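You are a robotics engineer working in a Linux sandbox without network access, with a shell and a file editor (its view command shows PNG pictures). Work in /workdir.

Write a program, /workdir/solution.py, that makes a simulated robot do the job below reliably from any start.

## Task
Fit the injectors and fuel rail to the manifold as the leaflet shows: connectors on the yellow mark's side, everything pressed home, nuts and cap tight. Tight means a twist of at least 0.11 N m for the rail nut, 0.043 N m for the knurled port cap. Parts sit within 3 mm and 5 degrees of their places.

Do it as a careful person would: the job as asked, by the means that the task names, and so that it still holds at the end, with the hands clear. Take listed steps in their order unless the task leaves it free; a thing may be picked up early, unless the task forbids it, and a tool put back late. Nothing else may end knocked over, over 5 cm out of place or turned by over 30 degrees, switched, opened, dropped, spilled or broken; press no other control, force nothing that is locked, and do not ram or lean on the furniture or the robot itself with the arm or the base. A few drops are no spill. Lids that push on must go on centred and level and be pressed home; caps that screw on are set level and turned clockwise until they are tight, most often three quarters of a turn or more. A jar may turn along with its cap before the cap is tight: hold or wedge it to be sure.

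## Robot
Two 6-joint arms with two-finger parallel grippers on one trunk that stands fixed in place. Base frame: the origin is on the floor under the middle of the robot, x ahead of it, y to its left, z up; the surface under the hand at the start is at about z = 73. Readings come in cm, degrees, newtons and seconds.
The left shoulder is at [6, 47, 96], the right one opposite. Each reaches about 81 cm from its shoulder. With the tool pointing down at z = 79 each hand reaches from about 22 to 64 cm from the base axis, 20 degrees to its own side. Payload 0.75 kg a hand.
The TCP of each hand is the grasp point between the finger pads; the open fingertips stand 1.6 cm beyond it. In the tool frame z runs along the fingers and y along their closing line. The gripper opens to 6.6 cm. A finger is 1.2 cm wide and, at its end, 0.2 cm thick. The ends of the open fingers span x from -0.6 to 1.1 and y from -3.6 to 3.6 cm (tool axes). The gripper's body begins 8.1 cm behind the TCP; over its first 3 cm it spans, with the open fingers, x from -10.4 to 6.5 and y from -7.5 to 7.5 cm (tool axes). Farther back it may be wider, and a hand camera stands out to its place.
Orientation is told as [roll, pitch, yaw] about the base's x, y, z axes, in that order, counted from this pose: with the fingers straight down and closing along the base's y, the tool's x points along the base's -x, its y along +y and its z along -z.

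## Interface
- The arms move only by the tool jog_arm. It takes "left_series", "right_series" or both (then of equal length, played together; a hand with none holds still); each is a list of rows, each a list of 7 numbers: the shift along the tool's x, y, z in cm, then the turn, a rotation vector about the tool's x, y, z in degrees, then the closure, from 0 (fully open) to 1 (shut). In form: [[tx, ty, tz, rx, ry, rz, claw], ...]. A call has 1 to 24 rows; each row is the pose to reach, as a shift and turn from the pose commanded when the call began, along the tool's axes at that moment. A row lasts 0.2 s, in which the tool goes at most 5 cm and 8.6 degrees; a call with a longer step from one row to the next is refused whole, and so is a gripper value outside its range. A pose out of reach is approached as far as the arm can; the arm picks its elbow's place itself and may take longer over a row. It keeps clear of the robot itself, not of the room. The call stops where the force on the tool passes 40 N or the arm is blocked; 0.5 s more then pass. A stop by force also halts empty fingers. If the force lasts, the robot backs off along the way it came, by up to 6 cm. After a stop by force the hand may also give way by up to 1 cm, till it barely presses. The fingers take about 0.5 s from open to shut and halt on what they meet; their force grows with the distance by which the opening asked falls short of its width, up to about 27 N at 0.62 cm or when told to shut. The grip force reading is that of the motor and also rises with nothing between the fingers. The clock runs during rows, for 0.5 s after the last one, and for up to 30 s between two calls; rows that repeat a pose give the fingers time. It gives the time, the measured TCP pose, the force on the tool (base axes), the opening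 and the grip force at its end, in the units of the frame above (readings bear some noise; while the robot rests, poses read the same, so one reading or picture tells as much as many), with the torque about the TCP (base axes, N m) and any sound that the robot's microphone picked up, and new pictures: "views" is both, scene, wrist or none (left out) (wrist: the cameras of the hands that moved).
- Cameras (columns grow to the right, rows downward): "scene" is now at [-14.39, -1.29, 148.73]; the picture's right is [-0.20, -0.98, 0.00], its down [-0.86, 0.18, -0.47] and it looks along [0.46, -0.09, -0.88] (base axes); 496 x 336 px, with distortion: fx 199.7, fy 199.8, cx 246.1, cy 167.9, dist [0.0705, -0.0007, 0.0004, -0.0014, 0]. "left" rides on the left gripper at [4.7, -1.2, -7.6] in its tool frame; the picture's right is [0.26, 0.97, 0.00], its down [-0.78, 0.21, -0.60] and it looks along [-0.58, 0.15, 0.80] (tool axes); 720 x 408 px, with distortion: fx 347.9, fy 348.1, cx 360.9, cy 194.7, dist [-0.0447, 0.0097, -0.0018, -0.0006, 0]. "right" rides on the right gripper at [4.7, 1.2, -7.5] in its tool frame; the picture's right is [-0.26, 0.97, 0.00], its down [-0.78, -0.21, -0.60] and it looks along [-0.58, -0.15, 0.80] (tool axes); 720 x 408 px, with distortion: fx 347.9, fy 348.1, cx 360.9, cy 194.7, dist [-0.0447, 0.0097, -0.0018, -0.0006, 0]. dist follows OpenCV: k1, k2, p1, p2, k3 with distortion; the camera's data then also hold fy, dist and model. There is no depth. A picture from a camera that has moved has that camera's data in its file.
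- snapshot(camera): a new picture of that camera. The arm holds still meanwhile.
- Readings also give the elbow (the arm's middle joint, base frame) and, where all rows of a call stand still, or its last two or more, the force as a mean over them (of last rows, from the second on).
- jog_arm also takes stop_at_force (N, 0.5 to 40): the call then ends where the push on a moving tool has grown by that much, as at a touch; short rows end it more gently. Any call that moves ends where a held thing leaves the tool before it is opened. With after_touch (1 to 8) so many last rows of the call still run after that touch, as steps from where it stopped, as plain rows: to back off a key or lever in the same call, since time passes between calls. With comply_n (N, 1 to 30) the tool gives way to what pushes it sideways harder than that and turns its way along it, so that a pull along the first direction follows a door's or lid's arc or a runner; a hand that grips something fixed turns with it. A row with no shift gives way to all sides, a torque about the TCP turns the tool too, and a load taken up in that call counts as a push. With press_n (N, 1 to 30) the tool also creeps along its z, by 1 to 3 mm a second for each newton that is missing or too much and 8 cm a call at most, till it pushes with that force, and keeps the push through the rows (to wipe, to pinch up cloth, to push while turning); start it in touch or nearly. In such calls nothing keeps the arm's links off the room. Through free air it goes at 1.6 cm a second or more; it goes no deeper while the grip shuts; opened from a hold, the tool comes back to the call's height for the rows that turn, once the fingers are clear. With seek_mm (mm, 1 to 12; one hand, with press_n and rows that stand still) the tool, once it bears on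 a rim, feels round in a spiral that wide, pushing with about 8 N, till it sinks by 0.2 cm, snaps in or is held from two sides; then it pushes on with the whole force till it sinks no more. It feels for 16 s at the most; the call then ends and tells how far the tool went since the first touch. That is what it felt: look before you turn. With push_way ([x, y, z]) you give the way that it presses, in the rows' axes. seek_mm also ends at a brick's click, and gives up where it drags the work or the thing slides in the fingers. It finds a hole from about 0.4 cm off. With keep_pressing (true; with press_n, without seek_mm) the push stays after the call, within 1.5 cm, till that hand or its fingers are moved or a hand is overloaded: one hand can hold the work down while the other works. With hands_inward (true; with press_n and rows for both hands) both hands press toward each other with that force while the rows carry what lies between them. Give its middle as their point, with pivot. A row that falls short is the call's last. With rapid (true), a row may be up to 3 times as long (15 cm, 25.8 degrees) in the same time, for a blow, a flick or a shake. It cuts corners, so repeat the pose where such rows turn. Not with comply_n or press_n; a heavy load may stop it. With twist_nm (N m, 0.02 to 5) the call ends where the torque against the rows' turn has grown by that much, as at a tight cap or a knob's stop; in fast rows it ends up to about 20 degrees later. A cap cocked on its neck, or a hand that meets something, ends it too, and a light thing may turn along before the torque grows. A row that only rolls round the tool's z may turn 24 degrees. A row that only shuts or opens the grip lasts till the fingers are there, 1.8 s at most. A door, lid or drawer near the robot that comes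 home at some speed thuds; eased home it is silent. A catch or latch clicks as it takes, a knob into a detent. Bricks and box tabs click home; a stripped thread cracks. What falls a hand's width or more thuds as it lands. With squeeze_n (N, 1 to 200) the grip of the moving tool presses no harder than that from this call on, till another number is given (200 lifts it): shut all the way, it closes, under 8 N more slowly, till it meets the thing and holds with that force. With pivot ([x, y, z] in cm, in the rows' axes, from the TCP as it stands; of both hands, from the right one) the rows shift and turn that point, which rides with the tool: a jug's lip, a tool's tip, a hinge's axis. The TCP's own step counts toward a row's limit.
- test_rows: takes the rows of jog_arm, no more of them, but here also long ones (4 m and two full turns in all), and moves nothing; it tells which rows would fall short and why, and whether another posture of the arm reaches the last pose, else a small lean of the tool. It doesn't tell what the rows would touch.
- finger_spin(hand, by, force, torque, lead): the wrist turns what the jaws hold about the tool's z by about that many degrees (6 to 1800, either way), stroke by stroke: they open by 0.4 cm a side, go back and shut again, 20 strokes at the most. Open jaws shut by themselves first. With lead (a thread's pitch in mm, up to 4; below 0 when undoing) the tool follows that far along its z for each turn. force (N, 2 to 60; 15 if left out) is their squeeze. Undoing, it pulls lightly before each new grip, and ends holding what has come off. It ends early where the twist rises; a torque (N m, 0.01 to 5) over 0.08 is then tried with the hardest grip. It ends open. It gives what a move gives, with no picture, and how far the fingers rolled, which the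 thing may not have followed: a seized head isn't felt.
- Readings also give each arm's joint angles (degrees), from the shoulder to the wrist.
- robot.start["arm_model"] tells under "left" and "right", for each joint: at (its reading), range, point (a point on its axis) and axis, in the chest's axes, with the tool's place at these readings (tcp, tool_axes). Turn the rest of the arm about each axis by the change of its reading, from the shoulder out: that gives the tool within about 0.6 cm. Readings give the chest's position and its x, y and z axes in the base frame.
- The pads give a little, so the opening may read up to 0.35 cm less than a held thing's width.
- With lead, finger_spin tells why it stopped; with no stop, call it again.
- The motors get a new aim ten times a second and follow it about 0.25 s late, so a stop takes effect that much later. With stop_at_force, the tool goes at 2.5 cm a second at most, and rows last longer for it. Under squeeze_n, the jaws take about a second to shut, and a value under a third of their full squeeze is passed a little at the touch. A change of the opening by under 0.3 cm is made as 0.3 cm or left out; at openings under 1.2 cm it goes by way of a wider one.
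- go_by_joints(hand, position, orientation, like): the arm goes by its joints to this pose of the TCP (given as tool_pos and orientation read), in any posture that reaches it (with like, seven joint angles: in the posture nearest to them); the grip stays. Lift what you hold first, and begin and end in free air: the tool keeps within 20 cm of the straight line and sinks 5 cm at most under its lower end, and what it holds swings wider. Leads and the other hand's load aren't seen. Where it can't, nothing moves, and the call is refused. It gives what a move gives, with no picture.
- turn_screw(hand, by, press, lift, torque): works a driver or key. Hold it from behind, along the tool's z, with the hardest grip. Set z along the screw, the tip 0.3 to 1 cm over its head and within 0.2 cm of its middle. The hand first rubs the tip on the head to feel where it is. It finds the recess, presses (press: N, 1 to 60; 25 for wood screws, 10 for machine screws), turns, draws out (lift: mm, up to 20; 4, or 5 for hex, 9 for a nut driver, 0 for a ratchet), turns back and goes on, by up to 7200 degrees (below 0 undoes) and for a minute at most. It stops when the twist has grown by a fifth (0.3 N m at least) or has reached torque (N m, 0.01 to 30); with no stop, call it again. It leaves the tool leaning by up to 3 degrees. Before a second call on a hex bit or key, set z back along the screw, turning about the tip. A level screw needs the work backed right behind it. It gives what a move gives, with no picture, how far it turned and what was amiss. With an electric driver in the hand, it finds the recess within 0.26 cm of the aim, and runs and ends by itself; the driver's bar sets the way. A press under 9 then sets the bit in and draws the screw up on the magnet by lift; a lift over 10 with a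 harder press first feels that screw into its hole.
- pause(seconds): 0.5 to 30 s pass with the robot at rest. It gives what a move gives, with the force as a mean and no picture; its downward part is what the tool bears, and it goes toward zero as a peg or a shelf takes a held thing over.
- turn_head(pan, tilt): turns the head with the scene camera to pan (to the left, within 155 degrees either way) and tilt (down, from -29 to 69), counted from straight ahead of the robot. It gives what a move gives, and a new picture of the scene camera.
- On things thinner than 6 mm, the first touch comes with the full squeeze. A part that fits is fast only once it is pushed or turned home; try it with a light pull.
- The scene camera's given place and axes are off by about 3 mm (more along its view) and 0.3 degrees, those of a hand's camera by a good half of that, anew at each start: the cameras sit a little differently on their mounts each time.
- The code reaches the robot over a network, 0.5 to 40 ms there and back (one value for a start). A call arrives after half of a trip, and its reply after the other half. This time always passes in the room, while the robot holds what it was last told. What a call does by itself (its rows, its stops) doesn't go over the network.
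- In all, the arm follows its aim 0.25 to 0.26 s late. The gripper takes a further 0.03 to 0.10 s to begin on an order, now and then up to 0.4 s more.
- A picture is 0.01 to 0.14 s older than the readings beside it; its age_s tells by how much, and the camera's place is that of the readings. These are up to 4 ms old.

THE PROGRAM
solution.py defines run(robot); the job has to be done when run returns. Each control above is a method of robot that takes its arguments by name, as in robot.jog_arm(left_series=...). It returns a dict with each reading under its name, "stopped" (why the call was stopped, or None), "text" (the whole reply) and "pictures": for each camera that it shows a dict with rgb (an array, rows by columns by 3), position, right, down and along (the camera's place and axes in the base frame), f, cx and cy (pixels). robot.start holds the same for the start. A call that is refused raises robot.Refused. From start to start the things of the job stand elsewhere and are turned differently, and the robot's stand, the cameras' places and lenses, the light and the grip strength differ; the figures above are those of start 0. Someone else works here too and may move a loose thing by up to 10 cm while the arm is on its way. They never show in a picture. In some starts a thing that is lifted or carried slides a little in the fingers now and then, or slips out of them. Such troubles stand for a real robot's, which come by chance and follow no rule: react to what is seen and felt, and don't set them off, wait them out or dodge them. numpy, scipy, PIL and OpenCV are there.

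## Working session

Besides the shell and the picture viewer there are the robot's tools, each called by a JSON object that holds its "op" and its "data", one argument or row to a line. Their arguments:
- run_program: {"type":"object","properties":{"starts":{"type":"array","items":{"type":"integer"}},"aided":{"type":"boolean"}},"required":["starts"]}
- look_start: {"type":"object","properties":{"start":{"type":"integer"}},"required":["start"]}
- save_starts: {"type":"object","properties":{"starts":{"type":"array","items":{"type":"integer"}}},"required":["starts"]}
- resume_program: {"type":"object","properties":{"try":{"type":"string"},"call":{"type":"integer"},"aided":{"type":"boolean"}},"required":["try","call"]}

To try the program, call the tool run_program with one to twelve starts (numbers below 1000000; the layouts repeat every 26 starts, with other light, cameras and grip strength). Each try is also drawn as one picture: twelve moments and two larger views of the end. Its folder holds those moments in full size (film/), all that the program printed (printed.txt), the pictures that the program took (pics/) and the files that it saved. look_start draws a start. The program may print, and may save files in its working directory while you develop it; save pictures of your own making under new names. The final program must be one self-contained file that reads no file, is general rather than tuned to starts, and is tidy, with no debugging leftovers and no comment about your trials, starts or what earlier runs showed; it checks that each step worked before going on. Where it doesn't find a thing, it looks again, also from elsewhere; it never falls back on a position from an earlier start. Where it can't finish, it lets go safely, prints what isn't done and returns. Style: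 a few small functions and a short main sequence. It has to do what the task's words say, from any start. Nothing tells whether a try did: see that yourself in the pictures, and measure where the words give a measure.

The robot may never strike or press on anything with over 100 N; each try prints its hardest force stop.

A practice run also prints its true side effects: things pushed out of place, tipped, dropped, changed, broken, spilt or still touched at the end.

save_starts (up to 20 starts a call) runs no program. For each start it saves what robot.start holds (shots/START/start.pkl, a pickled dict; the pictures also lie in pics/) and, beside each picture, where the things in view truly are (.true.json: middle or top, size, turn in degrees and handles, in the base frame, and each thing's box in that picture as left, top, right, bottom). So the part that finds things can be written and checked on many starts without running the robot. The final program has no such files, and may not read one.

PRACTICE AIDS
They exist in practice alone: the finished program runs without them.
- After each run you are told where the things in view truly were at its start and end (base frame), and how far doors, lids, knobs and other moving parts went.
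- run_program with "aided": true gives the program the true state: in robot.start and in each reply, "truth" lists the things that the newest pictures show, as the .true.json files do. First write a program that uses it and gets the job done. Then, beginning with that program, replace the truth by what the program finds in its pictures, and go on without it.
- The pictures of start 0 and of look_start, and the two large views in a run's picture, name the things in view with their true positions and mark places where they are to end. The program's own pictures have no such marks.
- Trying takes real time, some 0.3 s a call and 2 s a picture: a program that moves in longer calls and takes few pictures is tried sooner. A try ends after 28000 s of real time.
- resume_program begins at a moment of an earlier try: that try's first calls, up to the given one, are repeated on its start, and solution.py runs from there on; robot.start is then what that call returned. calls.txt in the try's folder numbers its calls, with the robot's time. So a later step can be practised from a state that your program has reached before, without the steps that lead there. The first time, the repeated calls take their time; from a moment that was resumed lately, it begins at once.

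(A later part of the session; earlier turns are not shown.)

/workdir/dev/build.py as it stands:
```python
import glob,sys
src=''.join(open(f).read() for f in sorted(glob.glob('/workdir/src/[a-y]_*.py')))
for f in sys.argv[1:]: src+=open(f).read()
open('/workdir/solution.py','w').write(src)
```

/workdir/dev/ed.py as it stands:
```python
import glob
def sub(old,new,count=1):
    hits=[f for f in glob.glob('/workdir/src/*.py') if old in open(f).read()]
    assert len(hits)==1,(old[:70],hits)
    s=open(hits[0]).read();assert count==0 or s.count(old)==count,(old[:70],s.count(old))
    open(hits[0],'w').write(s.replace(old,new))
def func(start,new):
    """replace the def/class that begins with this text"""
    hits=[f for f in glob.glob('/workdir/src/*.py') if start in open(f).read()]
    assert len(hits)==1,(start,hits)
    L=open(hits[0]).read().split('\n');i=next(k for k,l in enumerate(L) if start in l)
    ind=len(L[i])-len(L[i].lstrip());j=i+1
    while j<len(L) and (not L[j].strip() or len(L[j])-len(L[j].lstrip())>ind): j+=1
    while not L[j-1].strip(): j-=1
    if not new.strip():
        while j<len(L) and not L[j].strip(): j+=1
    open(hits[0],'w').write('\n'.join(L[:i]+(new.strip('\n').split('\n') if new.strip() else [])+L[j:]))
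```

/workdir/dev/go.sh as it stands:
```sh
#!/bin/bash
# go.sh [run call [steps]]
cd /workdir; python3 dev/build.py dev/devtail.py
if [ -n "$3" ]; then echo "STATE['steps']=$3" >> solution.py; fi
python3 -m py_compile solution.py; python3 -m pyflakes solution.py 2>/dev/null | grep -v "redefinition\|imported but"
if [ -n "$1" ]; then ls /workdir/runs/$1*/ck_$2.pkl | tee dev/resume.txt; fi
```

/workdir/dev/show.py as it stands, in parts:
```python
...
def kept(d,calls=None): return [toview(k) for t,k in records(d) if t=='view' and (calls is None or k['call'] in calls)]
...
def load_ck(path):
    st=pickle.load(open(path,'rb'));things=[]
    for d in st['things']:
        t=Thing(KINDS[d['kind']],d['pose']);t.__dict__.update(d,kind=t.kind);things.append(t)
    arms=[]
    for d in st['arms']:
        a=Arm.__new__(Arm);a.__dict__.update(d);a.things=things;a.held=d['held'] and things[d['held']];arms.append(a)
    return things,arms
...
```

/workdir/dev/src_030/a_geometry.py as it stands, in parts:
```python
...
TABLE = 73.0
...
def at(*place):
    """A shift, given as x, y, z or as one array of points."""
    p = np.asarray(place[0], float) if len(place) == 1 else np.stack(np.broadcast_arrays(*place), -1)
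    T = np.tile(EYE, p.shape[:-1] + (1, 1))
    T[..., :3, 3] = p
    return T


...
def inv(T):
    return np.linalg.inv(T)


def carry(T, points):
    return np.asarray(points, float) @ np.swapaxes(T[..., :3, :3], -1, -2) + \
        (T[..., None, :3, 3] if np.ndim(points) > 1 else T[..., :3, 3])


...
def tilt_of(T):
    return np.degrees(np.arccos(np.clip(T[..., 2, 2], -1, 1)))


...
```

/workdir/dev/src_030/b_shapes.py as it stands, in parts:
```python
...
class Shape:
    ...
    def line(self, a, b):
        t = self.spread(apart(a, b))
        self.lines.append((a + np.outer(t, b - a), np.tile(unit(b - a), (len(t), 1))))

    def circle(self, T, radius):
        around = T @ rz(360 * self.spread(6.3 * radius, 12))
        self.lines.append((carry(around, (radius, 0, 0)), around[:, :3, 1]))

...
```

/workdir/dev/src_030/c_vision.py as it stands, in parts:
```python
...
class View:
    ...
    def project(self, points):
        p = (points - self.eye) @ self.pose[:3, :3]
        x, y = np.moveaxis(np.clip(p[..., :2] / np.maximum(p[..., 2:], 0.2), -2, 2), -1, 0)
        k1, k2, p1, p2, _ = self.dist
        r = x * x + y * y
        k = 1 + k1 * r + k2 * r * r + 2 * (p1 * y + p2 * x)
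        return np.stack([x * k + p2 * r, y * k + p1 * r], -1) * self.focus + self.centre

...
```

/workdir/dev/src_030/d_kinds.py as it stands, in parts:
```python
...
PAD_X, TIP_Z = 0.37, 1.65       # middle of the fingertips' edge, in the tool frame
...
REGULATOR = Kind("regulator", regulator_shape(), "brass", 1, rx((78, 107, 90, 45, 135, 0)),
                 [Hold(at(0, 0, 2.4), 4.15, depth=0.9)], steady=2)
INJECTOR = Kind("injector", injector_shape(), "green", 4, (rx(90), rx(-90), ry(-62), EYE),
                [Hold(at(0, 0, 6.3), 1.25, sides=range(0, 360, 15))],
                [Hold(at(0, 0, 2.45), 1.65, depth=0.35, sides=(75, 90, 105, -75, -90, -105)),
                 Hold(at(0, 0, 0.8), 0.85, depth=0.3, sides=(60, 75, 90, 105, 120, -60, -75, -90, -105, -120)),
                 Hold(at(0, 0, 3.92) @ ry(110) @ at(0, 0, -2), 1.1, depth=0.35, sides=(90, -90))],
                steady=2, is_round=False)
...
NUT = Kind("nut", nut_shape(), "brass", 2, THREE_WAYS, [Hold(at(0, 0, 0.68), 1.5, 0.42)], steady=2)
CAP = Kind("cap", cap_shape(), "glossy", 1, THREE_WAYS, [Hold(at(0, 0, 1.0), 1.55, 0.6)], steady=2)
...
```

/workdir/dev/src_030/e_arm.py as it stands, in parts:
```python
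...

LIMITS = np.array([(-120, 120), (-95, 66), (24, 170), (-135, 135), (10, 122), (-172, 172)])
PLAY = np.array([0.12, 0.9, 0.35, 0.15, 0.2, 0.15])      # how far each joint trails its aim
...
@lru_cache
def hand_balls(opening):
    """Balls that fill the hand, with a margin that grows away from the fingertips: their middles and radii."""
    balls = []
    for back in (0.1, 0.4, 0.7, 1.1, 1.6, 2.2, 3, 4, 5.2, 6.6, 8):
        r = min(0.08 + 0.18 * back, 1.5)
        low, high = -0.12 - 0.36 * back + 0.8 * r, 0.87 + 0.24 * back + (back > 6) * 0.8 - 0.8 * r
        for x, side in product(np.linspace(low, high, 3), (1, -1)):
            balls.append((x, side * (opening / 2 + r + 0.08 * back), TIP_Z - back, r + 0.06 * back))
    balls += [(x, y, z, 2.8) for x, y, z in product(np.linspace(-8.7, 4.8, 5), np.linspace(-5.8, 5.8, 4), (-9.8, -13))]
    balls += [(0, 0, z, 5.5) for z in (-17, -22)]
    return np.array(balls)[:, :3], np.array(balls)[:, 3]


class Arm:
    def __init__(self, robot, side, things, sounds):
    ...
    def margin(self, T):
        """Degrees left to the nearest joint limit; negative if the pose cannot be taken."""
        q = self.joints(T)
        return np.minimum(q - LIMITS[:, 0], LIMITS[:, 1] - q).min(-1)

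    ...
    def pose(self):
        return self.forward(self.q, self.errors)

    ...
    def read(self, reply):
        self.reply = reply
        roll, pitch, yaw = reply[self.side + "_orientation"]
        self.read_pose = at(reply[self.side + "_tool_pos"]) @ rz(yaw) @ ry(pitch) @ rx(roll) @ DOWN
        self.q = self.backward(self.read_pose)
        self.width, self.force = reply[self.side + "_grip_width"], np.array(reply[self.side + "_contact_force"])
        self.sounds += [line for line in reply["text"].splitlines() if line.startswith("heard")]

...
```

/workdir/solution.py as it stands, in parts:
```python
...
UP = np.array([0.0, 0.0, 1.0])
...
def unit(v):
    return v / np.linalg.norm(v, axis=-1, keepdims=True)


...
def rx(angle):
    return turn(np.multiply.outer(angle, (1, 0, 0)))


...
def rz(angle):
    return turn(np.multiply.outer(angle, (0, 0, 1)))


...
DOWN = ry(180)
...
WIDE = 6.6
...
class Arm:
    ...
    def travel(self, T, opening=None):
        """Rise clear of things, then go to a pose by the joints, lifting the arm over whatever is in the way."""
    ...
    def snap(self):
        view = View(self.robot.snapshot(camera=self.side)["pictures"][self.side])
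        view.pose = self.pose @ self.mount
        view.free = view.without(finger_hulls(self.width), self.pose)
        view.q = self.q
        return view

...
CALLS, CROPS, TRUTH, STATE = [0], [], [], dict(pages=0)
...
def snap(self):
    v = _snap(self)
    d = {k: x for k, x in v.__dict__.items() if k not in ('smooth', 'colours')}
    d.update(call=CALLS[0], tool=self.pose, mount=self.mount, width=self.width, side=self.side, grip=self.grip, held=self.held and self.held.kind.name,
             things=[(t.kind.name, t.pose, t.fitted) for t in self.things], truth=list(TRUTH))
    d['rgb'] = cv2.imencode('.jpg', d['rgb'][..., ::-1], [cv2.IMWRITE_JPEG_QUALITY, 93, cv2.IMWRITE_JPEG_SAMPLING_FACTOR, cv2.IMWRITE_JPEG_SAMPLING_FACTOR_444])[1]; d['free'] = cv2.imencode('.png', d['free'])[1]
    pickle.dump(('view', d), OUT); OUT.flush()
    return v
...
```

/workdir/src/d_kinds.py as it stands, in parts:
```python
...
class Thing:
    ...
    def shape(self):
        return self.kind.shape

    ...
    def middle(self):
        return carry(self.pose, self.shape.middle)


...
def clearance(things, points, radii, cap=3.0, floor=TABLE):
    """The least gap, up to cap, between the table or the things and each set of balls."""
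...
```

```bash
cd /workdir && cat > dev/t65.py <<'E'
exec(open('/workdir/dev/show.py').read().split("if __name")[0])
cases=[(2,REGULATOR,2.4,4.15,0.9),(21,REGULATOR,2.4,4.15,0.9),(13,NUT,0.6,1.5,0.0),(18,CAP,0.9,1.55,0.0),(9,INJECTOR,2.45,1.65,0.3),(9,INJECTOR,6.3,1.25,0.3)]
for s,kind,z,w,deep in cases:
    things,arms=load_ck(glob.glob(f'runs/030_start{s}/ck_*')[0])
    th=max([t for t in things if t.kind is kind],key=lambda t:t.middle[0])
    P=carry(th.pose,(0,0,z));print('==',s,kind.name,P,'in manifold',carry(inv(things[1].pose),P),'leaflet',carry(inv(things[2].pose),P))
    R=at(np.zeros((150000,3)));R[:,:3,:3]=Rotation.random(150000,random_state=1).as_matrix();R=R[R[:,2,2]<-0.35]
    T=at(P)@R@at(-PAD_X,0,deep-TIP_Z)
    for arm in arms:
        m=arm.margin(T);S=T[m>0]
        if not len(S): continue
        pts,rad=hand_balls(round(w+0.8,1))
        r=clearance([t for t in things if t is not th],carry(S,pts),rad,0.5,-99);fl=(carry(S,pts)[...,2]-rad).min(1)-TABLE
        skew=np.degrees(np.arcsin(np.abs(S[:,:3,1]@th.pose[:3,2])));tl=np.degrees(np.arcsin(np.abs(S[:,2,1])))
        o=[]
        for lim in (5,15,25,35,50,90):
            ok=np.flatnonzero(skew<lim)
            if len(ok):
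                k=ok[np.minimum(r,fl+0.1)[ok].argmax()]
                who=min([t for t in things if t is not th],key=lambda t:clearance([t],carry(S[k:k+1],pts),rad,0.5,-99)[0]).kind.name[:4]
                o.append(f'sk{skew[k]:.0f} tilt{tl[k]:.0f} lean{180-tilt_of(S[k]):.0f} r{r[k]:.2f}{who} fl{fl[k]:.2f} m{arm.margin(S[k]):.0f}')
        print(arm.side,' | '.join(o))
E
python3 dev/t65.py; python3 - <<'E'
import pickle
s=pickle.load(open('/workdir/shots/0/start.pkl','rb'))
print([(j['range']) for j in s['arm_model']['left']['joints']] if 'joints' in s['arm_model']['left'] else s['arm_model']['left'])
E
```

```text
== 2 regulator [62.88 -5.2  75.07] in manifold [15.52 -0.09  2.04] leaflet [-10.75   3.67   2.08]
right sk2 tilt33 lean36 r-2.43mani fl-0.22 m0 | sk11 tilt36 lean40 r-2.38mani fl-0.29 m1 | sk20 tilt30 lean40 r-2.20mani fl-0.13 m2 | sk25 tilt30 lean39 r-1.67mani fl-0.13 m0 | sk49 tilt12 lean39 r-1.47mani fl0.53 m1 | sk53 tilt7 lean37 r-1.13mani fl0.74 m0
== 21 regulator [59.76 11.67 74.98] in manifold [12.83 21.12  2.01] leaflet [-8.44  9.44  1.98]
left sk4 tilt11 lean25 r0.02boar fl0.48 m0 | sk4 tilt11 lean25 r0.02boar fl0.48 m0 | sk23 tilt12 lean49 r0.28boar fl0.47 m0 | sk34 tilt12 lean37 r0.47boar fl0.46 m3 | sk45 tilt9 lean25 r0.50base fl0.58 m3 | sk85 tilt4 lean20 r0.50base fl0.79 m4
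== 13 nut [ 55.49 -28.24  73.52] in manifold [13.39 -3.92  0.53] leaflet [-4.17 -1.15  0.53]
right sk1 tilt1 lean7 r-0.64mani fl0.43 m14 | sk6 tilt6 lean7 r-0.47mani fl0.35 m16 | sk6 tilt6 lean7 r-0.47mani fl0.35 m16 | sk6 tilt6 lean7 r-0.47mani fl0.35 m16 | sk6 tilt6 lean7 r-0.47mani fl0.35 m16 | sk6 tilt6 lean7 r-0.47mani fl0.35 m16
== 18 cap [61.13 -4.57 73.85] in manifold [13.53 -4.44  0.86] leaflet [-9.03  1.67  0.84]
right sk5 tilt4 lean39 r-2.14mani fl0.45 m2 | sk7 tilt6 lean39 r-2.00mani fl0.41 m2 | sk7 tilt6 lean39 r-2.00mani fl0.41 m2 | sk7 tilt6 lean39 r-2.00mani fl0.41 m2 | sk7 tilt6 lean39 r-2.00mani fl0.41 m2 | sk7 tilt6 lean39 r-2.00mani fl0.41 m2
== 9 injector [73.13 29.16 73.82] in manifold [17.05 38.54  0.8 ] leaflet [-9.28 44.72  0.82]
left sk3 tilt35 lean35 r0.50base fl-0.25 m0 | sk12 tilt34 lean35 r0.50base fl-0.25 m0 | sk24 tilt30 lean34 r0.50base fl-0.24 m0 | sk31 tilt29 lean34 r0.26boar fl-0.23 m0 | sk45 tilt22 lean35 r0.50base fl-0.15 m0 | sk80 tilt0 lean37 r0.50base fl0.28 m1
== 9 injector [72.18 25.43 73.82] in manifold [16.05 34.82  0.8 ] leaflet [-9.29 40.87  0.82]
left sk1 tilt36 lean36 r0.39boar fl-0.11 m1 | sk7 tilt36 lean36 r0.32boar fl-0.11 m1 | sk7 tilt36 lean36 r0.32boar fl-0.11 m1 | sk7 tilt36 lean36 r0.32boar fl-0.11 m1 | sk45 tilt22 lean35 r0.16boar fl-0.06 m0 | sk88 tilt1 lean36 r0.50base fl0.27 m0
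{'at': [50.25, 6.78, 0.0, 80.97, 0.08, 93.07, 50.1], 'range': [[-175.0, 175.0], [-104.0, 70.0], [0.0, 0.0], [2.0, 178.0], [-175.0, 175.0], [-105.0, 126.0], [-175.0, 175.0]], 'point': [[6.0, 47.0, -4.81], [6.0, 47.0, 0.0], [6.0, 47.0, 0.0], [12.05, 39.73, 29.09], [24.82, 24.37, 29.87], [31.21, 16.68, 30.27], [31.11, 16.79, 19.79]], 'axis': [[0.0, 0.0, -1.0], [0.7688, 0.6394, 0.0], [0.0, 0.0, 0.0], [0.7688, 0.6394, 0.0], [-0.6389, 0.7683, -0.0393], [0.7689, 0.6394, -0.0014], [0.0102, -0.0101, 0.9999]], 'slides': [False, False, False, False, False, False, False], 'tcp': [31.02, 16.88, 10.29], 'tool_axes': [[-1.0, 0.0019, 0.0094], [0.002, 0.9999, 0.0101], [-0.0094, 0.0101, -0.9999]]}
```

```bash
cd /workdir && ls runs/030_start18 runs/030_start18/film; ls runs/030_start18/pics | head -5; python3 -c "
import cv2,glob
for f in sorted(glob.glob('runs/030_start18/film/*')): print(f,cv2.imread(f).shape)"; ls runs
```

```text
runs/030_start18:
calls.txt
ck_125.pkl
film
film.png
notes.txt
out.pkl
pics
printed.txt
solution.py

runs/030_start18/film:
00_0s.png
01_18s.png
02_43s.png
03_63s.png
04_80s.png
05_100s.png
06_114s.png
07_143s.png
08_173s.png
09_206s.png
10_265s.png
11_299s.png
000_left.json
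000_left.png
000_right.json
000_right.png
000_scene.json
runs/030_start18/film/00_0s.png (400, 640, 3)
runs/030_start18/film/01_18s.png (400, 640, 3)
runs/030_start18/film/02_43s.png (400, 640, 3)
runs/030_start18/film/03_63s.png (400, 640, 3)
runs/030_start18/film/04_80s.png (400, 640, 3)
runs/030_start18/film/05_100s.png (400, 640, 3)
runs/030_start18/film/06_114s.png (400, 640, 3)
runs/030_start18/film/07_143s.png (400, 640, 3)
runs/030_start18/film/08_173s.png (400, 640, 3)
runs/030_start18/film/09_206s.png (400, 640, 3)
runs/030_start18/film/10_265s.png (400, 640, 3)
runs/030_start18/film/11_299s.png (400, 640, 3)
002_start1
004_start0
005_start17
006_start17
006_start43
007_start0
007_start8
008_start0
009_start11
009_start13
009_start18
009_start21
009_start22
009_start4
009_start5
009_start8
010_start0
011_start0
012_start0
013_start0
014_start0
015_start0
016_start0
017_start0
018_start0
019_start0
020_start0
021_start0
022_start0
023_start0
024_start0
025_start0
026_start0
027_start0
028_start0
029_start1
029_start12
029_start17
029_start22
029_start26
029_start4
029_start5
029_start8
030_start13
030_start15
030_start16
030_start18
030_start19
030_start2
030_start21
030_start23
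030_start24
030_start25
030_start6
030_start9
```

View /workdir/runs/030_start18/film.png

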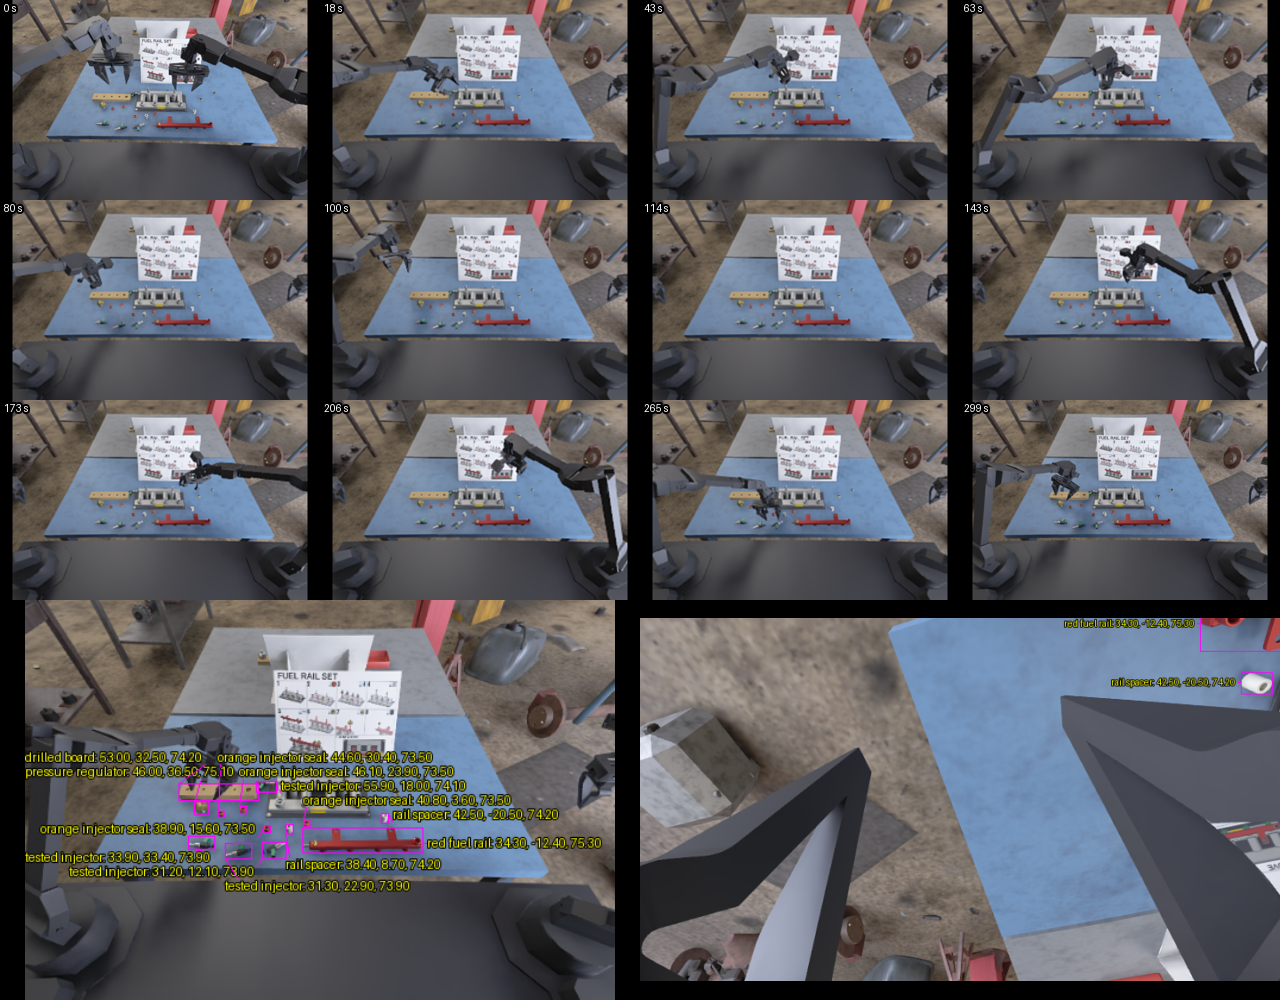

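```bash
cd /workdir && dev/go.sh 030_start18 125 && cat >> solution.py <<'E'
def assemble(b):
    L,R=b.arms
    L.travel(at(36,16,92)@DOWN@rz(0),3.0)
    P=np.array([36,16,102.]);eye=np.array([34,-16,103.])
    best=None
    for roll in range(0,360,15):
        z=unit(P-eye);x=unit(np.cross(z,UP));C=at(eye);C[:3,:3]=np.c_[x,np.cross(z,x),z]
        T=C@rz(roll)@rx(-8)@inv(R.mount)
        m=R.margin(T)
        if best is None or m>best[0]: best=(m,T)
    print(best[0])
    R.travel(best[1],WIDE);out=[]
    for a in (0,-45,-90,-135,-180,45,90):
        T=at(36,16,92)@rz(a)@DOWN
        if L.margin(T)<0: continue
        L.travel(T);R.snap();out.append((CALLS[0],L.pose,L.width))
    pickle.dump(out,open('hand.pkl','wb'))
    b.busy=R
    return
    yield
E
```

```text
/workdir/runs/030_start18/ck_125.pkl
```

{"op": "resume_program", "data": {
  "try": "030_start18",
  "call": 125,
  "aided": true
}}

```text
start 18: the program ran to its end; ended at 326 s after 18 calls; force stops 0; side effects: none; picture: runs/031_start18/film.png
truly, at the start (base frame, cm): orange injector seal middle [38.9, 15.6, 73.5], turned -135.0 degrees; orange injector seal middle [46.1, 23.9, 73.5], turned -44.0 degrees; orange injector seal middle [44.6, 30.4, 73.5], turned -112.0 degrees; orange injector seal middle [40.8, 3.6, 73.5], turned -154.0 degrees; rail spacer middle [38.4, 8.7, 74.2], turned -156.0 degrees; rail spacer middle [42.5, -20.5, 74.2], turned -100.0 degrees; red fuel rail middle [34.3, -12.4, 75.3], turned -89.0 degrees; tested injector middle [33.9, 33.4, 73.9], turned 158.0 degrees; tested injector middle [31.2, 12.1, 73.9], turned 9.0 degrees; tested injector middle [31.3, 22.9, 73.9], turned 178.0 degrees; tested injector middle [55.9, 18.0, 74.1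], turned 82.0 degrees; rail nut middle [53.5, -26.5, 73.5], turned 79.0 degrees; pressure regulator middle [46.0, 36.5, 75.1], turned -150.0 degrees; knurled port cap middle [60.2, -4.3, 73.8], turned -179.0 degrees; drilled board middle [53.0, 32.5, 74.2], turned -90.0 degrees
truly, at the end (base frame, cm): orange injector seal middle [38.9, 15.6, 73.5], turned -135.0 degrees; orange injector seal middle [46.1, 23.9, 73.5], turned -44.0 degrees; orange injector seal middle [44.6, 30.4, 73.5], turned -112.0 degrees; orange injector seal middle [40.8, 3.6, 73.5], turned -154.0 degrees; rail spacer middle [38.4, 8.7, 74.2], turned -156.0 degrees; rail spacer middle [42.5, -20.5, 74.2], turned -100.0 degrees; red fuel rail middle [34.3, -12.4, 75.3], turned -89.0 degrees; tested injector middle [33.9, 33.4, 73.9], turned 158.0 degrees; tested injector middle [31.2, 12.1, 73.9], turned 9.0 degrees; tested injector middle [31.3, 22.9, 73.9], turned 178.0 degrees; tested injector middle [55.9, 18.0, 74.1], turned 82.0 degrees; pressure regulator middle [46.0, 36.5, 75.1], turned -150.0 degrees; drilled board middle [53.0, 32.5, 74.2], turned -90.0 degrees
52.29304351308282
Not fitted: seal, seal, seal, seal, injector, injector, injector, injector, spacer, spacer, rail, nut, nut, regulator, cap
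```

```bash
cd /workdir && cat > dev/t66.py <<'E'
exec(open('/workdir/dev/show.py').read().split("if __name")[0])
H=pickle.load(open('runs/031_start18/hand.pkl','rb'));V={v.call:v for v in kept('031_start18')}
ims=[]
for c,T,w in H:
    v=V[c];im=cv2.resize((255*(v.rgb/255.)**0.6).astype(np.uint8),None,fx=1.3,fy=1.3,interpolation=cv2.INTER_CUBIC)
    pr=lambda P:tuple((v.project(carry(T,[P]))[0]*1.3).astype(int))
    if 'balls' in sys.argv:
        m=np.zeros(im.shape[:2],np.uint8)
        for p,r in zip(*hand_balls(round(w,1))): cv2.circle(m,pr(p),int(1.3*r*v.focus[0]/carry(inv(v.pose)@T,p)[2]),1,-1)
        cv2.drawContours(im,cv2.findContours(m,cv2.RETR_LIST,cv2.CHAIN_APPROX_NONE)[0],-1,(255,255,0),1)
    else:
      for z in (1.65,-5,-10,-15,-20):
        cv2.line(im,pr((-10,0,z)),pr((5,0,z)),(255,0,0),1);cv2.line(im,pr((0,-5,z)),pr((0,5,z)),(0,255,0),1)
    u=pr((0,0,-10));ims.append(im[:,max(0,u[0]-190):max(0,u[0]-190)+380])
ims+=[0*ims[0]]*(-len(ims)%4)
cv2.imwrite('v/o.jpg',np.vstack([np.hstack(ims[i:i+4]) for i in range(0,len(ims),4)])[...,::-1],[1,88])
E
python3 dev/t66.py
```

```text
(no output)
```

View /workdir/v/o.jpg

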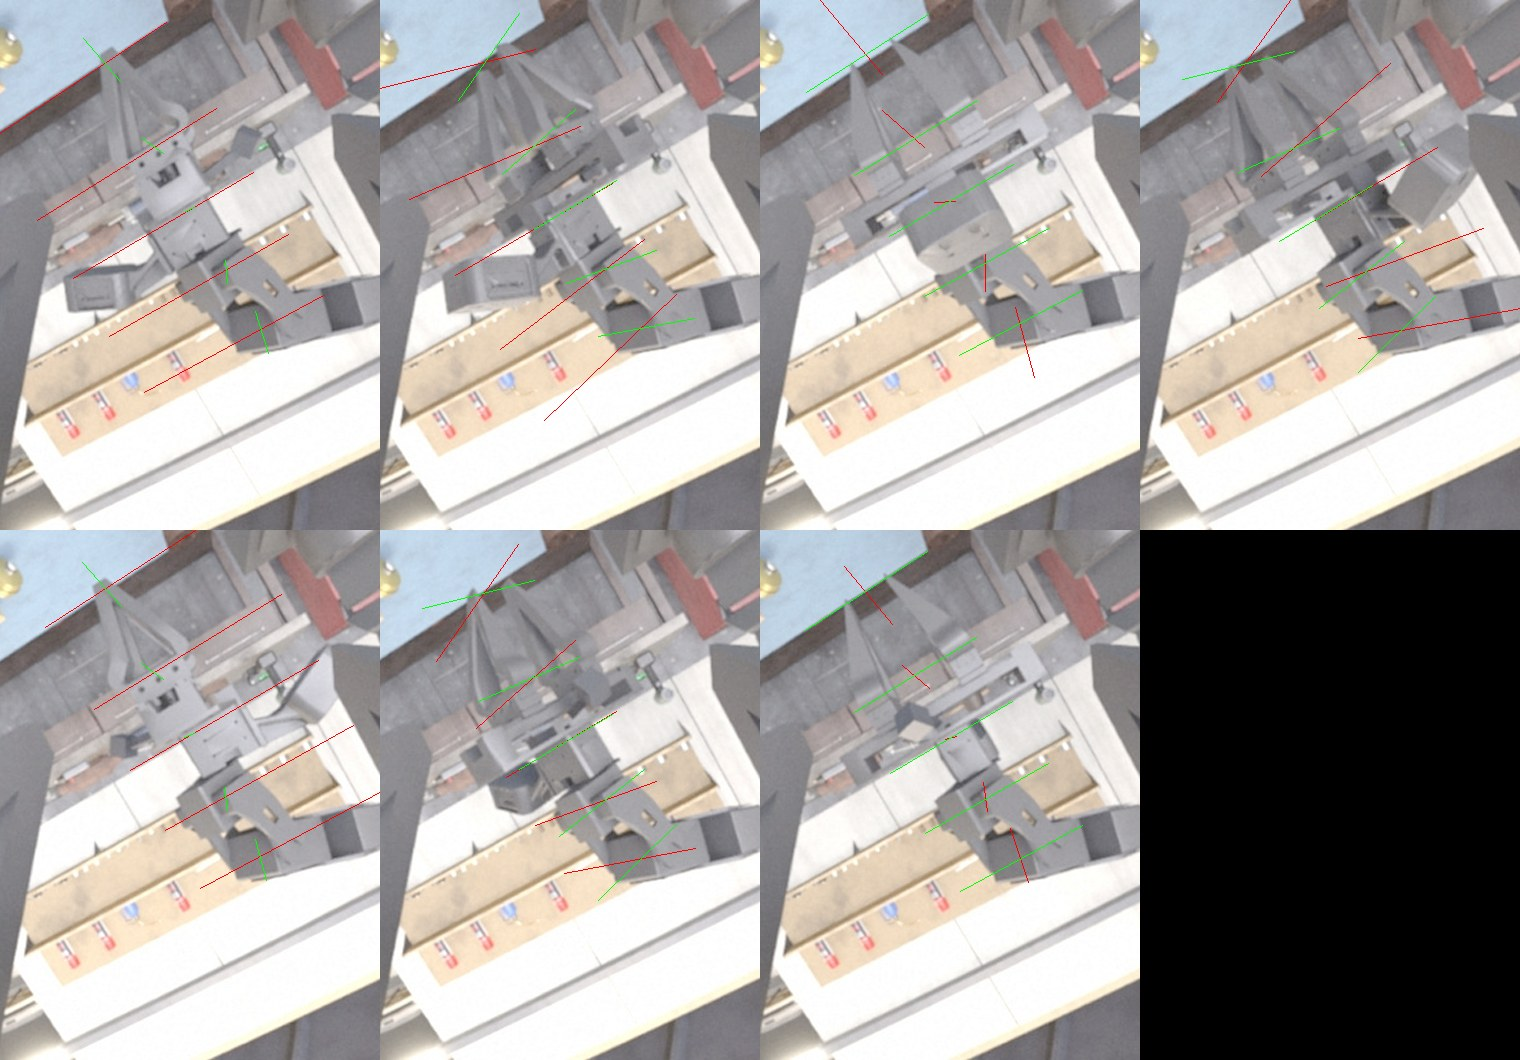

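```bash
cd /workdir && cat > dev/t67.py <<'E'
exec(open('/workdir/dev/show.py').read().split("if __name")[0])
H=pickle.load(open('runs/031_start18/hand.pkl','rb'));V={v.call:v for v in kept('031_start18')}
ims=[];S=20
for k,ax,off in ((0,0,0),(4,0,0),(2,1,0),(6,1,0),(2,1,-8),(6,1,5)):
    c,T,w=H[k];v=V[c]
    a,z=np.meshgrid(np.arange(-12,12,1/S),np.arange(-24,3,1/S))
    P=np.stack([a,0*a+off,z] if ax==0 else [0*a+off,a,z],-1)
    uv=v.project(carry(T,P.reshape(-1,3))).reshape(a.shape+(2,)).astype(np.float32)
    im=cv2.remap((255*np.clip(v.rgb/200.,0,1)**0.9).astype(np.uint8),uv,None,cv2.INTER_CUBIC)
    for x in range(-12,12,2):
        for y in range(-24,3,2): cv2.circle(im,((x+12)*S,(y+24)*S),2 if x%10==0 and y%10==0 else 1,(255,0,0),-1)
    if 'balls' in sys.argv:
        m=np.zeros(v.rgb.shape[:2],np.uint8)
        for p,r in zip(*hand_balls(round(w,1))): cv2.circle(m,tuple((16*v.project(carry(T,[p]))[0]).astype(int)),int(16*r*v.focus[0]/carry(inv(v.pose)@T,p)[2]),255,-1,cv2.LINE_AA,4)
        m=np.uint8(cv2.remap(m,uv,None,cv2.INTER_LINEAR)>200)
        cv2.drawContours(im,cv2.findContours(m,cv2.RETR_LIST,cv2.CHAIN_APPROX_NONE)[0],-1,(255,255,0),1)
    cv2.putText(im,f'{"xy"[ax]} at {off} eye {carry(inv(T),v.eye).round()}',(2,14),0,0.5,(255,0,0),1,cv2.LINE_AA)
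    ims.append(im)
cv2.imwrite('v/o.jpg',np.vstack([np.hstack(ims[i:i+3]) for i in range(0,len(ims),3)])[...,::-1],[1,90])
E
python3 dev/t67.py
```

```text
(no output)
```

View /workdir/v/o.jpg

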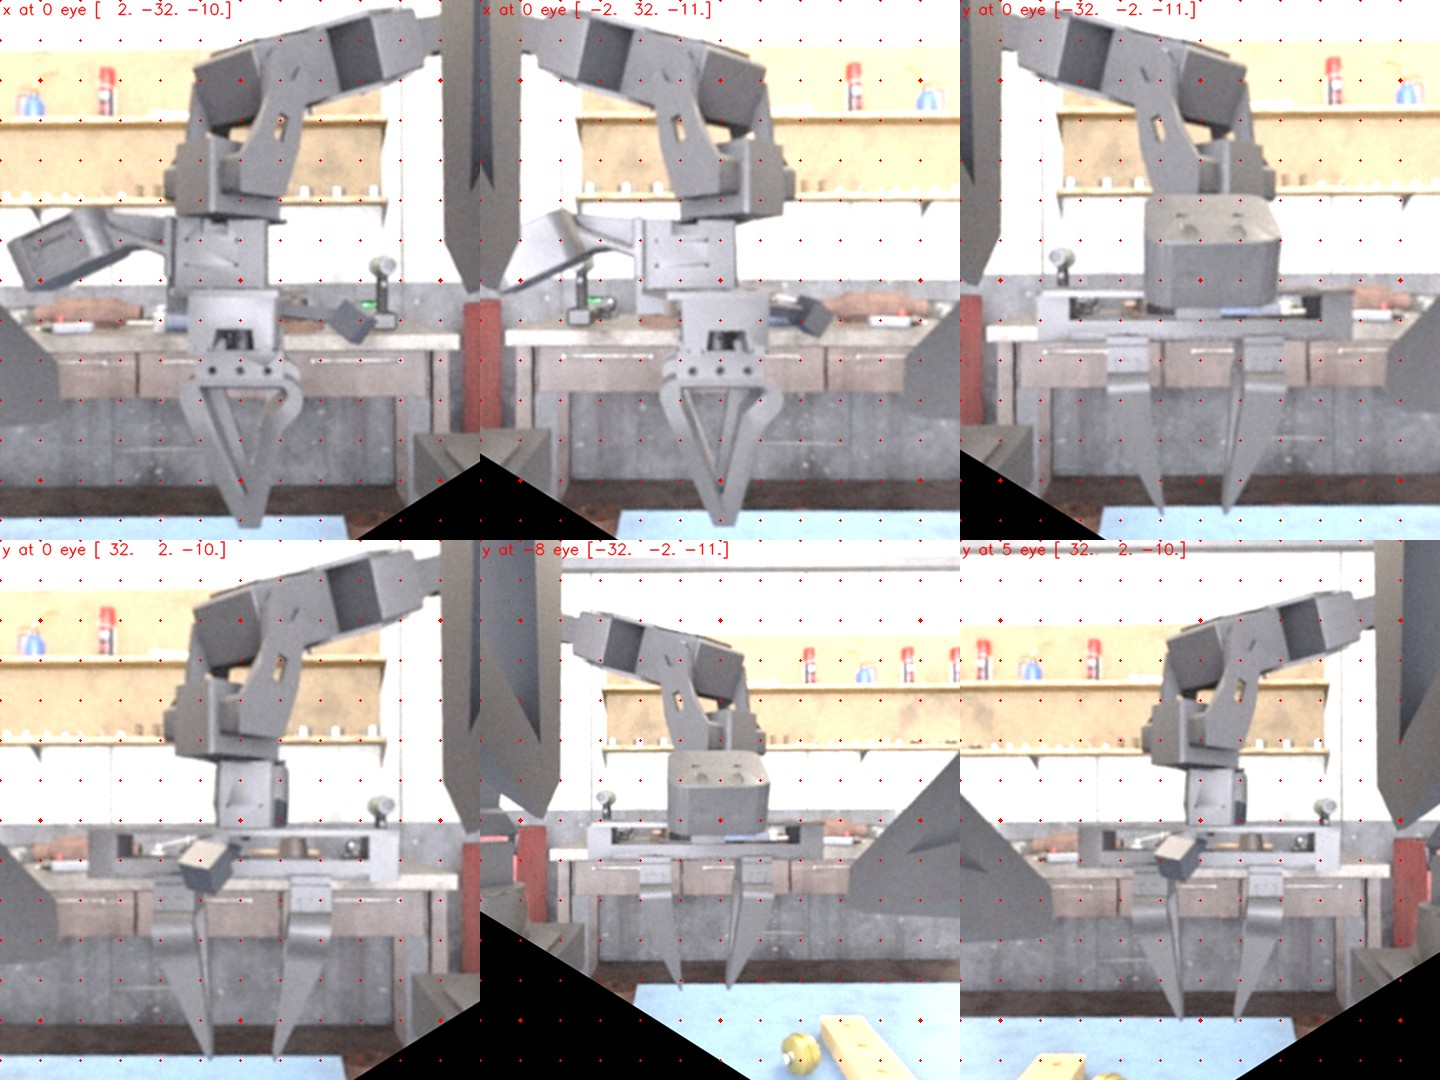

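```bash
cd /workdir && python3 - <<'E'
exec(open('dev/ed.py').read())
func("def hand_balls", '''def hand_balls(opening):
    """Balls that fill the hand, with a margin that grows away from the fingertips: their middles and radii."""
    balls = []
    for back in (0.1, 0.4, 0.7, 1.1, 1.6, 2.2, 3, 4, 5.2, 6.4, 7.6):
        k = min(back, 5.7)
        r = 0.08 + 0.18 * k
        for x, side in product(np.linspace(-0.06 - 0.23 * k, 0.81 + 0.13 * k, 3), (1, -1)):
            balls.append((x, side * (opening / 2 + r + 0.06 * k), TIP_Z - back, r + 0.06 * k))
    balls += [(x, y, -8.4, 2.1) for x, y in product((-1, 0.6), np.linspace(-6.5, 6.5, 8))]      # the fingers' bar
    balls += [(x, y, -11.3, 3) for x, y in product((-9.4, -7, -4, -1), (-1, 1))]       # the motor and its bracket
    balls += [(x, y, -8.2, 2) for x, y in product((3, 5.4), (-1.2, 1.2))]       # the camera
    balls += [(0, 0, z, 5) for z in (-15.5, -18, -21)]      # the wrist
    return np.array(balls)[:, :3], np.array(balls)[:, 3]
''')
sub("(-95, 66)","(-95, 68)")
E
python3 dev/t67.py balls; python3 dev/t65.py
```

```text
== 2 regulator [62.88 -5.2  75.07] in manifold [15.52 -0.09  2.04] leaflet [-10.75   3.67   2.08]
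right sk2 tilt33 lean36 r-1.49mani fl-0.21 m2 | sk15 tilt28 lean33 r-0.99mani fl-0.06 m0 | sk25 tilt38 lean43 r-0.44mani fl-0.35 m0 | sk31 tilt17 lean34 r0.17mani fl0.31 m0 | sk31 tilt17 lean34 r0.17mani fl0.31 m0 | sk31 tilt17 lean34 r0.17mani fl0.31 m0
== 21 regulator [59.76 11.67 74.98] in manifold [12.83 21.12  2.01] leaflet [-8.44  9.44  1.98]
left sk1 tilt8 lean25 r0.14boar fl0.63 m1 | sk7 tilt11 lean26 r0.15boar fl0.50 m0 | sk24 tilt3 lean27 r0.22boar fl0.82 m1 | sk33 tilt14 lean34 r0.50base fl0.36 m1 | sk45 tilt9 lean25 r0.50base fl0.58 m5 | sk85 tilt4 lean20 r0.50base fl0.78 m6
== 13 nut [ 55.49 -28.24  73.52] in manifold [13.39 -3.92  0.53] leaflet [-4.17 -1.15  0.53]
right sk3 tilt3 lean3 r0.06mani fl0.44 m17 | sk8 tilt8 lean9 r0.15leaf fl0.32 m16 | sk8 tilt8 lean9 r0.15leaf fl0.32 m16 | sk8 tilt8 lean9 r0.15leaf fl0.32 m16 | sk8 tilt8 lean9 r0.15leaf fl0.32 m16 | sk8 tilt8 lean9 r0.15leaf fl0.32 m16
== 18 cap [61.13 -4.57 73.85] in manifold [13.53 -4.44  0.86] leaflet [-9.03  1.67  0.84]
right sk2 tilt1 lean34 r-2.04mani fl0.55 m1 | sk15 tilt15 lean38 r-1.59mani fl0.24 m2 | sk23 tilt23 lean38 r-1.09mani fl0.10 m1 | sk27 tilt27 lean40 r-0.96mani fl0.02 m1 | sk27 tilt27 lean40 r-0.96mani fl0.02 m1 | sk27 tilt27 lean40 r-0.96mani fl0.02 m1
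== 9 injector [73.13 29.16 73.82] in manifold [17.05 38.54  0.8 ] leaflet [-9.28 44.72  0.82]
left sk0 tilt34 lean34 r0.50base fl-0.21 m2 | sk8 tilt31 lean31 r0.50base fl-0.19 m0 | sk8 tilt31 lean31 r0.50base fl-0.19 m0 | sk34 tilt22 lean34 r0.50base fl-0.15 m0 | sk50 tilt11 lean38 r0.50base fl0.04 m0 | sk85 tilt0 lean31 r0.50base fl0.30 m0
== 9 injector [72.18 25.43 73.82] in manifold [16.05 34.82  0.8 ] leaflet [-9.29 40.87  0.82]
left sk0 tilt34 lean34 r0.50base fl-0.07 m1 | sk12 tilt33 lean33 r0.50base fl-0.06 m0 | sk12 tilt33 lean33 r0.50base fl-0.06 m0 | sk34 tilt22 lean34 r0.50base fl-0.06 m0 | sk50 tilt12 lean36 r0.20boar fl0.07 m1 | sk82 tilt0 lean35 r0.50base fl0.28 m1
```

View /workdir/v/o.jpg

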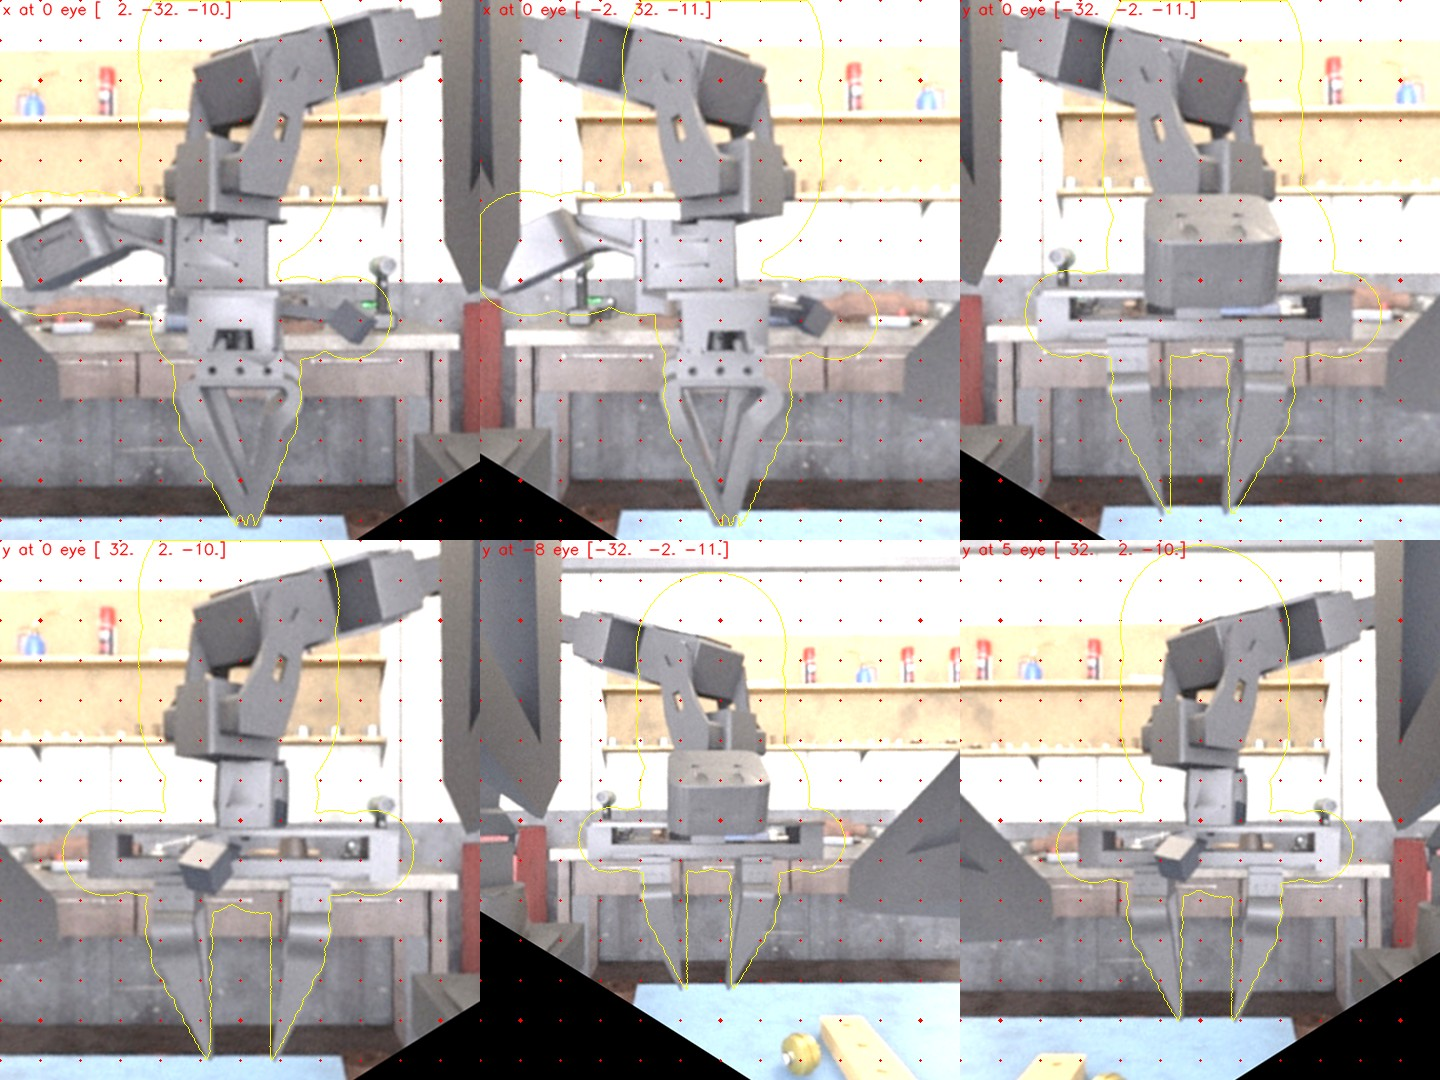

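```bash
cd /workdir && cat > dev/t68.py <<'E'
exec(open('/workdir/dev/show.py').read().split("if __name")[0])
things,arms=load_ck(glob.glob(f'runs/030_start18/ck_*')[0]);M=things[1].pose
R=at(np.zeros((60000,3)));R[:,:3,:3]=Rotation.random(60000,random_state=1).as_matrix();R=R[R[:,2,2]<-0.5]
w,z,lim=map(float,sys.argv[1:4])
R=R[np.abs(R[:,2,1])<np.sin(np.radians(lim))]
pts,rad=hand_balls(w)
ys=np.arange(-14,9,2);print('     ',' '.join(f'{y:5d}' for y in ys))
for x in (12.5,13.5,14.5,15.5,16.5,17.5,19):
    row=[]
    for y in ys:
        T=at(carry(M,(x,y,z)))@R@at(-PAD_X,0,-TIP_Z);best=-9
        for arm in arms:
            S=T[arm.margin(T)>0]
            if len(S): best=max(best,clearance(things[1:3],carry(S,pts),rad,0.5,-99).max())
        row.append(best)
    print(f'{x:5}',' '.join(f'{r:5.1f}' for r in row))
E
python3 dev/t68.py 2.2 1.0 30 > /tmp/a.txt & python3 dev/t68.py 0.0 1.2 90; wait; cat /tmp/a.txt
```

```text
        -14   -12   -10    -8    -6    -4    -2     0     2     4     6     8
 12.5   0.5  -0.1  -0.7  -0.8  -1.1  -1.4  -1.8  -1.7  -1.5  -1.1  -0.8  -0.6
 13.5   0.5   0.5  -0.0  -0.3  -0.5  -0.9  -1.4  -1.3  -1.2  -0.6  -0.2   0.1
 14.5   0.5   0.5   0.5   0.3  -0.1  -0.9  -1.5  -1.8  -1.0  -0.3   0.3   0.5
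 15.5   0.5   0.5   0.5   0.5   0.0  -0.9  -1.7  -1.7  -1.0  -0.2   0.5   0.5
 16.5   0.5   0.5   0.5   0.5  -0.2  -1.0  -3.2  -9.0  -1.1  -0.3   0.5   0.5
 17.5   0.5   0.5   0.5   0.5  -0.4  -1.7  -9.0  -9.0  -2.2  -0.7   0.4   0.5
   19   0.5   0.5   0.5   0.4  -1.7  -9.0  -9.0  -9.0  -9.0  -2.3  -0.4   0.5
        -14   -12   -10    -8    -6    -4    -2     0     2     4     6     8
 12.5   0.3   0.1  -0.6  -1.0  -1.3  -1.6  -2.1  -1.9  -1.8  -1.4  -1.1  -1.0
 13.5   0.5   0.5  -0.0  -0.4  -0.7  -1.0  -1.7  -1.4  -1.4  -0.6  -0.4  -0.2
 14.5   0.5   0.5   0.5   0.0  -0.4  -1.1  -1.5  -2.3  -1.0  -0.7   0.2   0.4
 15.5   0.5   0.5   0.5   0.3  -0.2  -0.9  -1.7  -2.9  -1.6  -0.4   0.3   0.5
 16.5   0.5   0.5   0.5   0.3  -0.4  -1.2  -9.0  -9.0  -1.6  -0.9   0.5   0.5
 17.5   0.5   0.5   0.5   0.5  -0.7  -1.8  -9.0  -9.0  -9.0  -0.9   0.3   0.5
   19   0.5   0.5   0.5   0.2  -1.9  -9.0  -9.0  -9.0  -9.0  -3.4  -0.6   0.5
```

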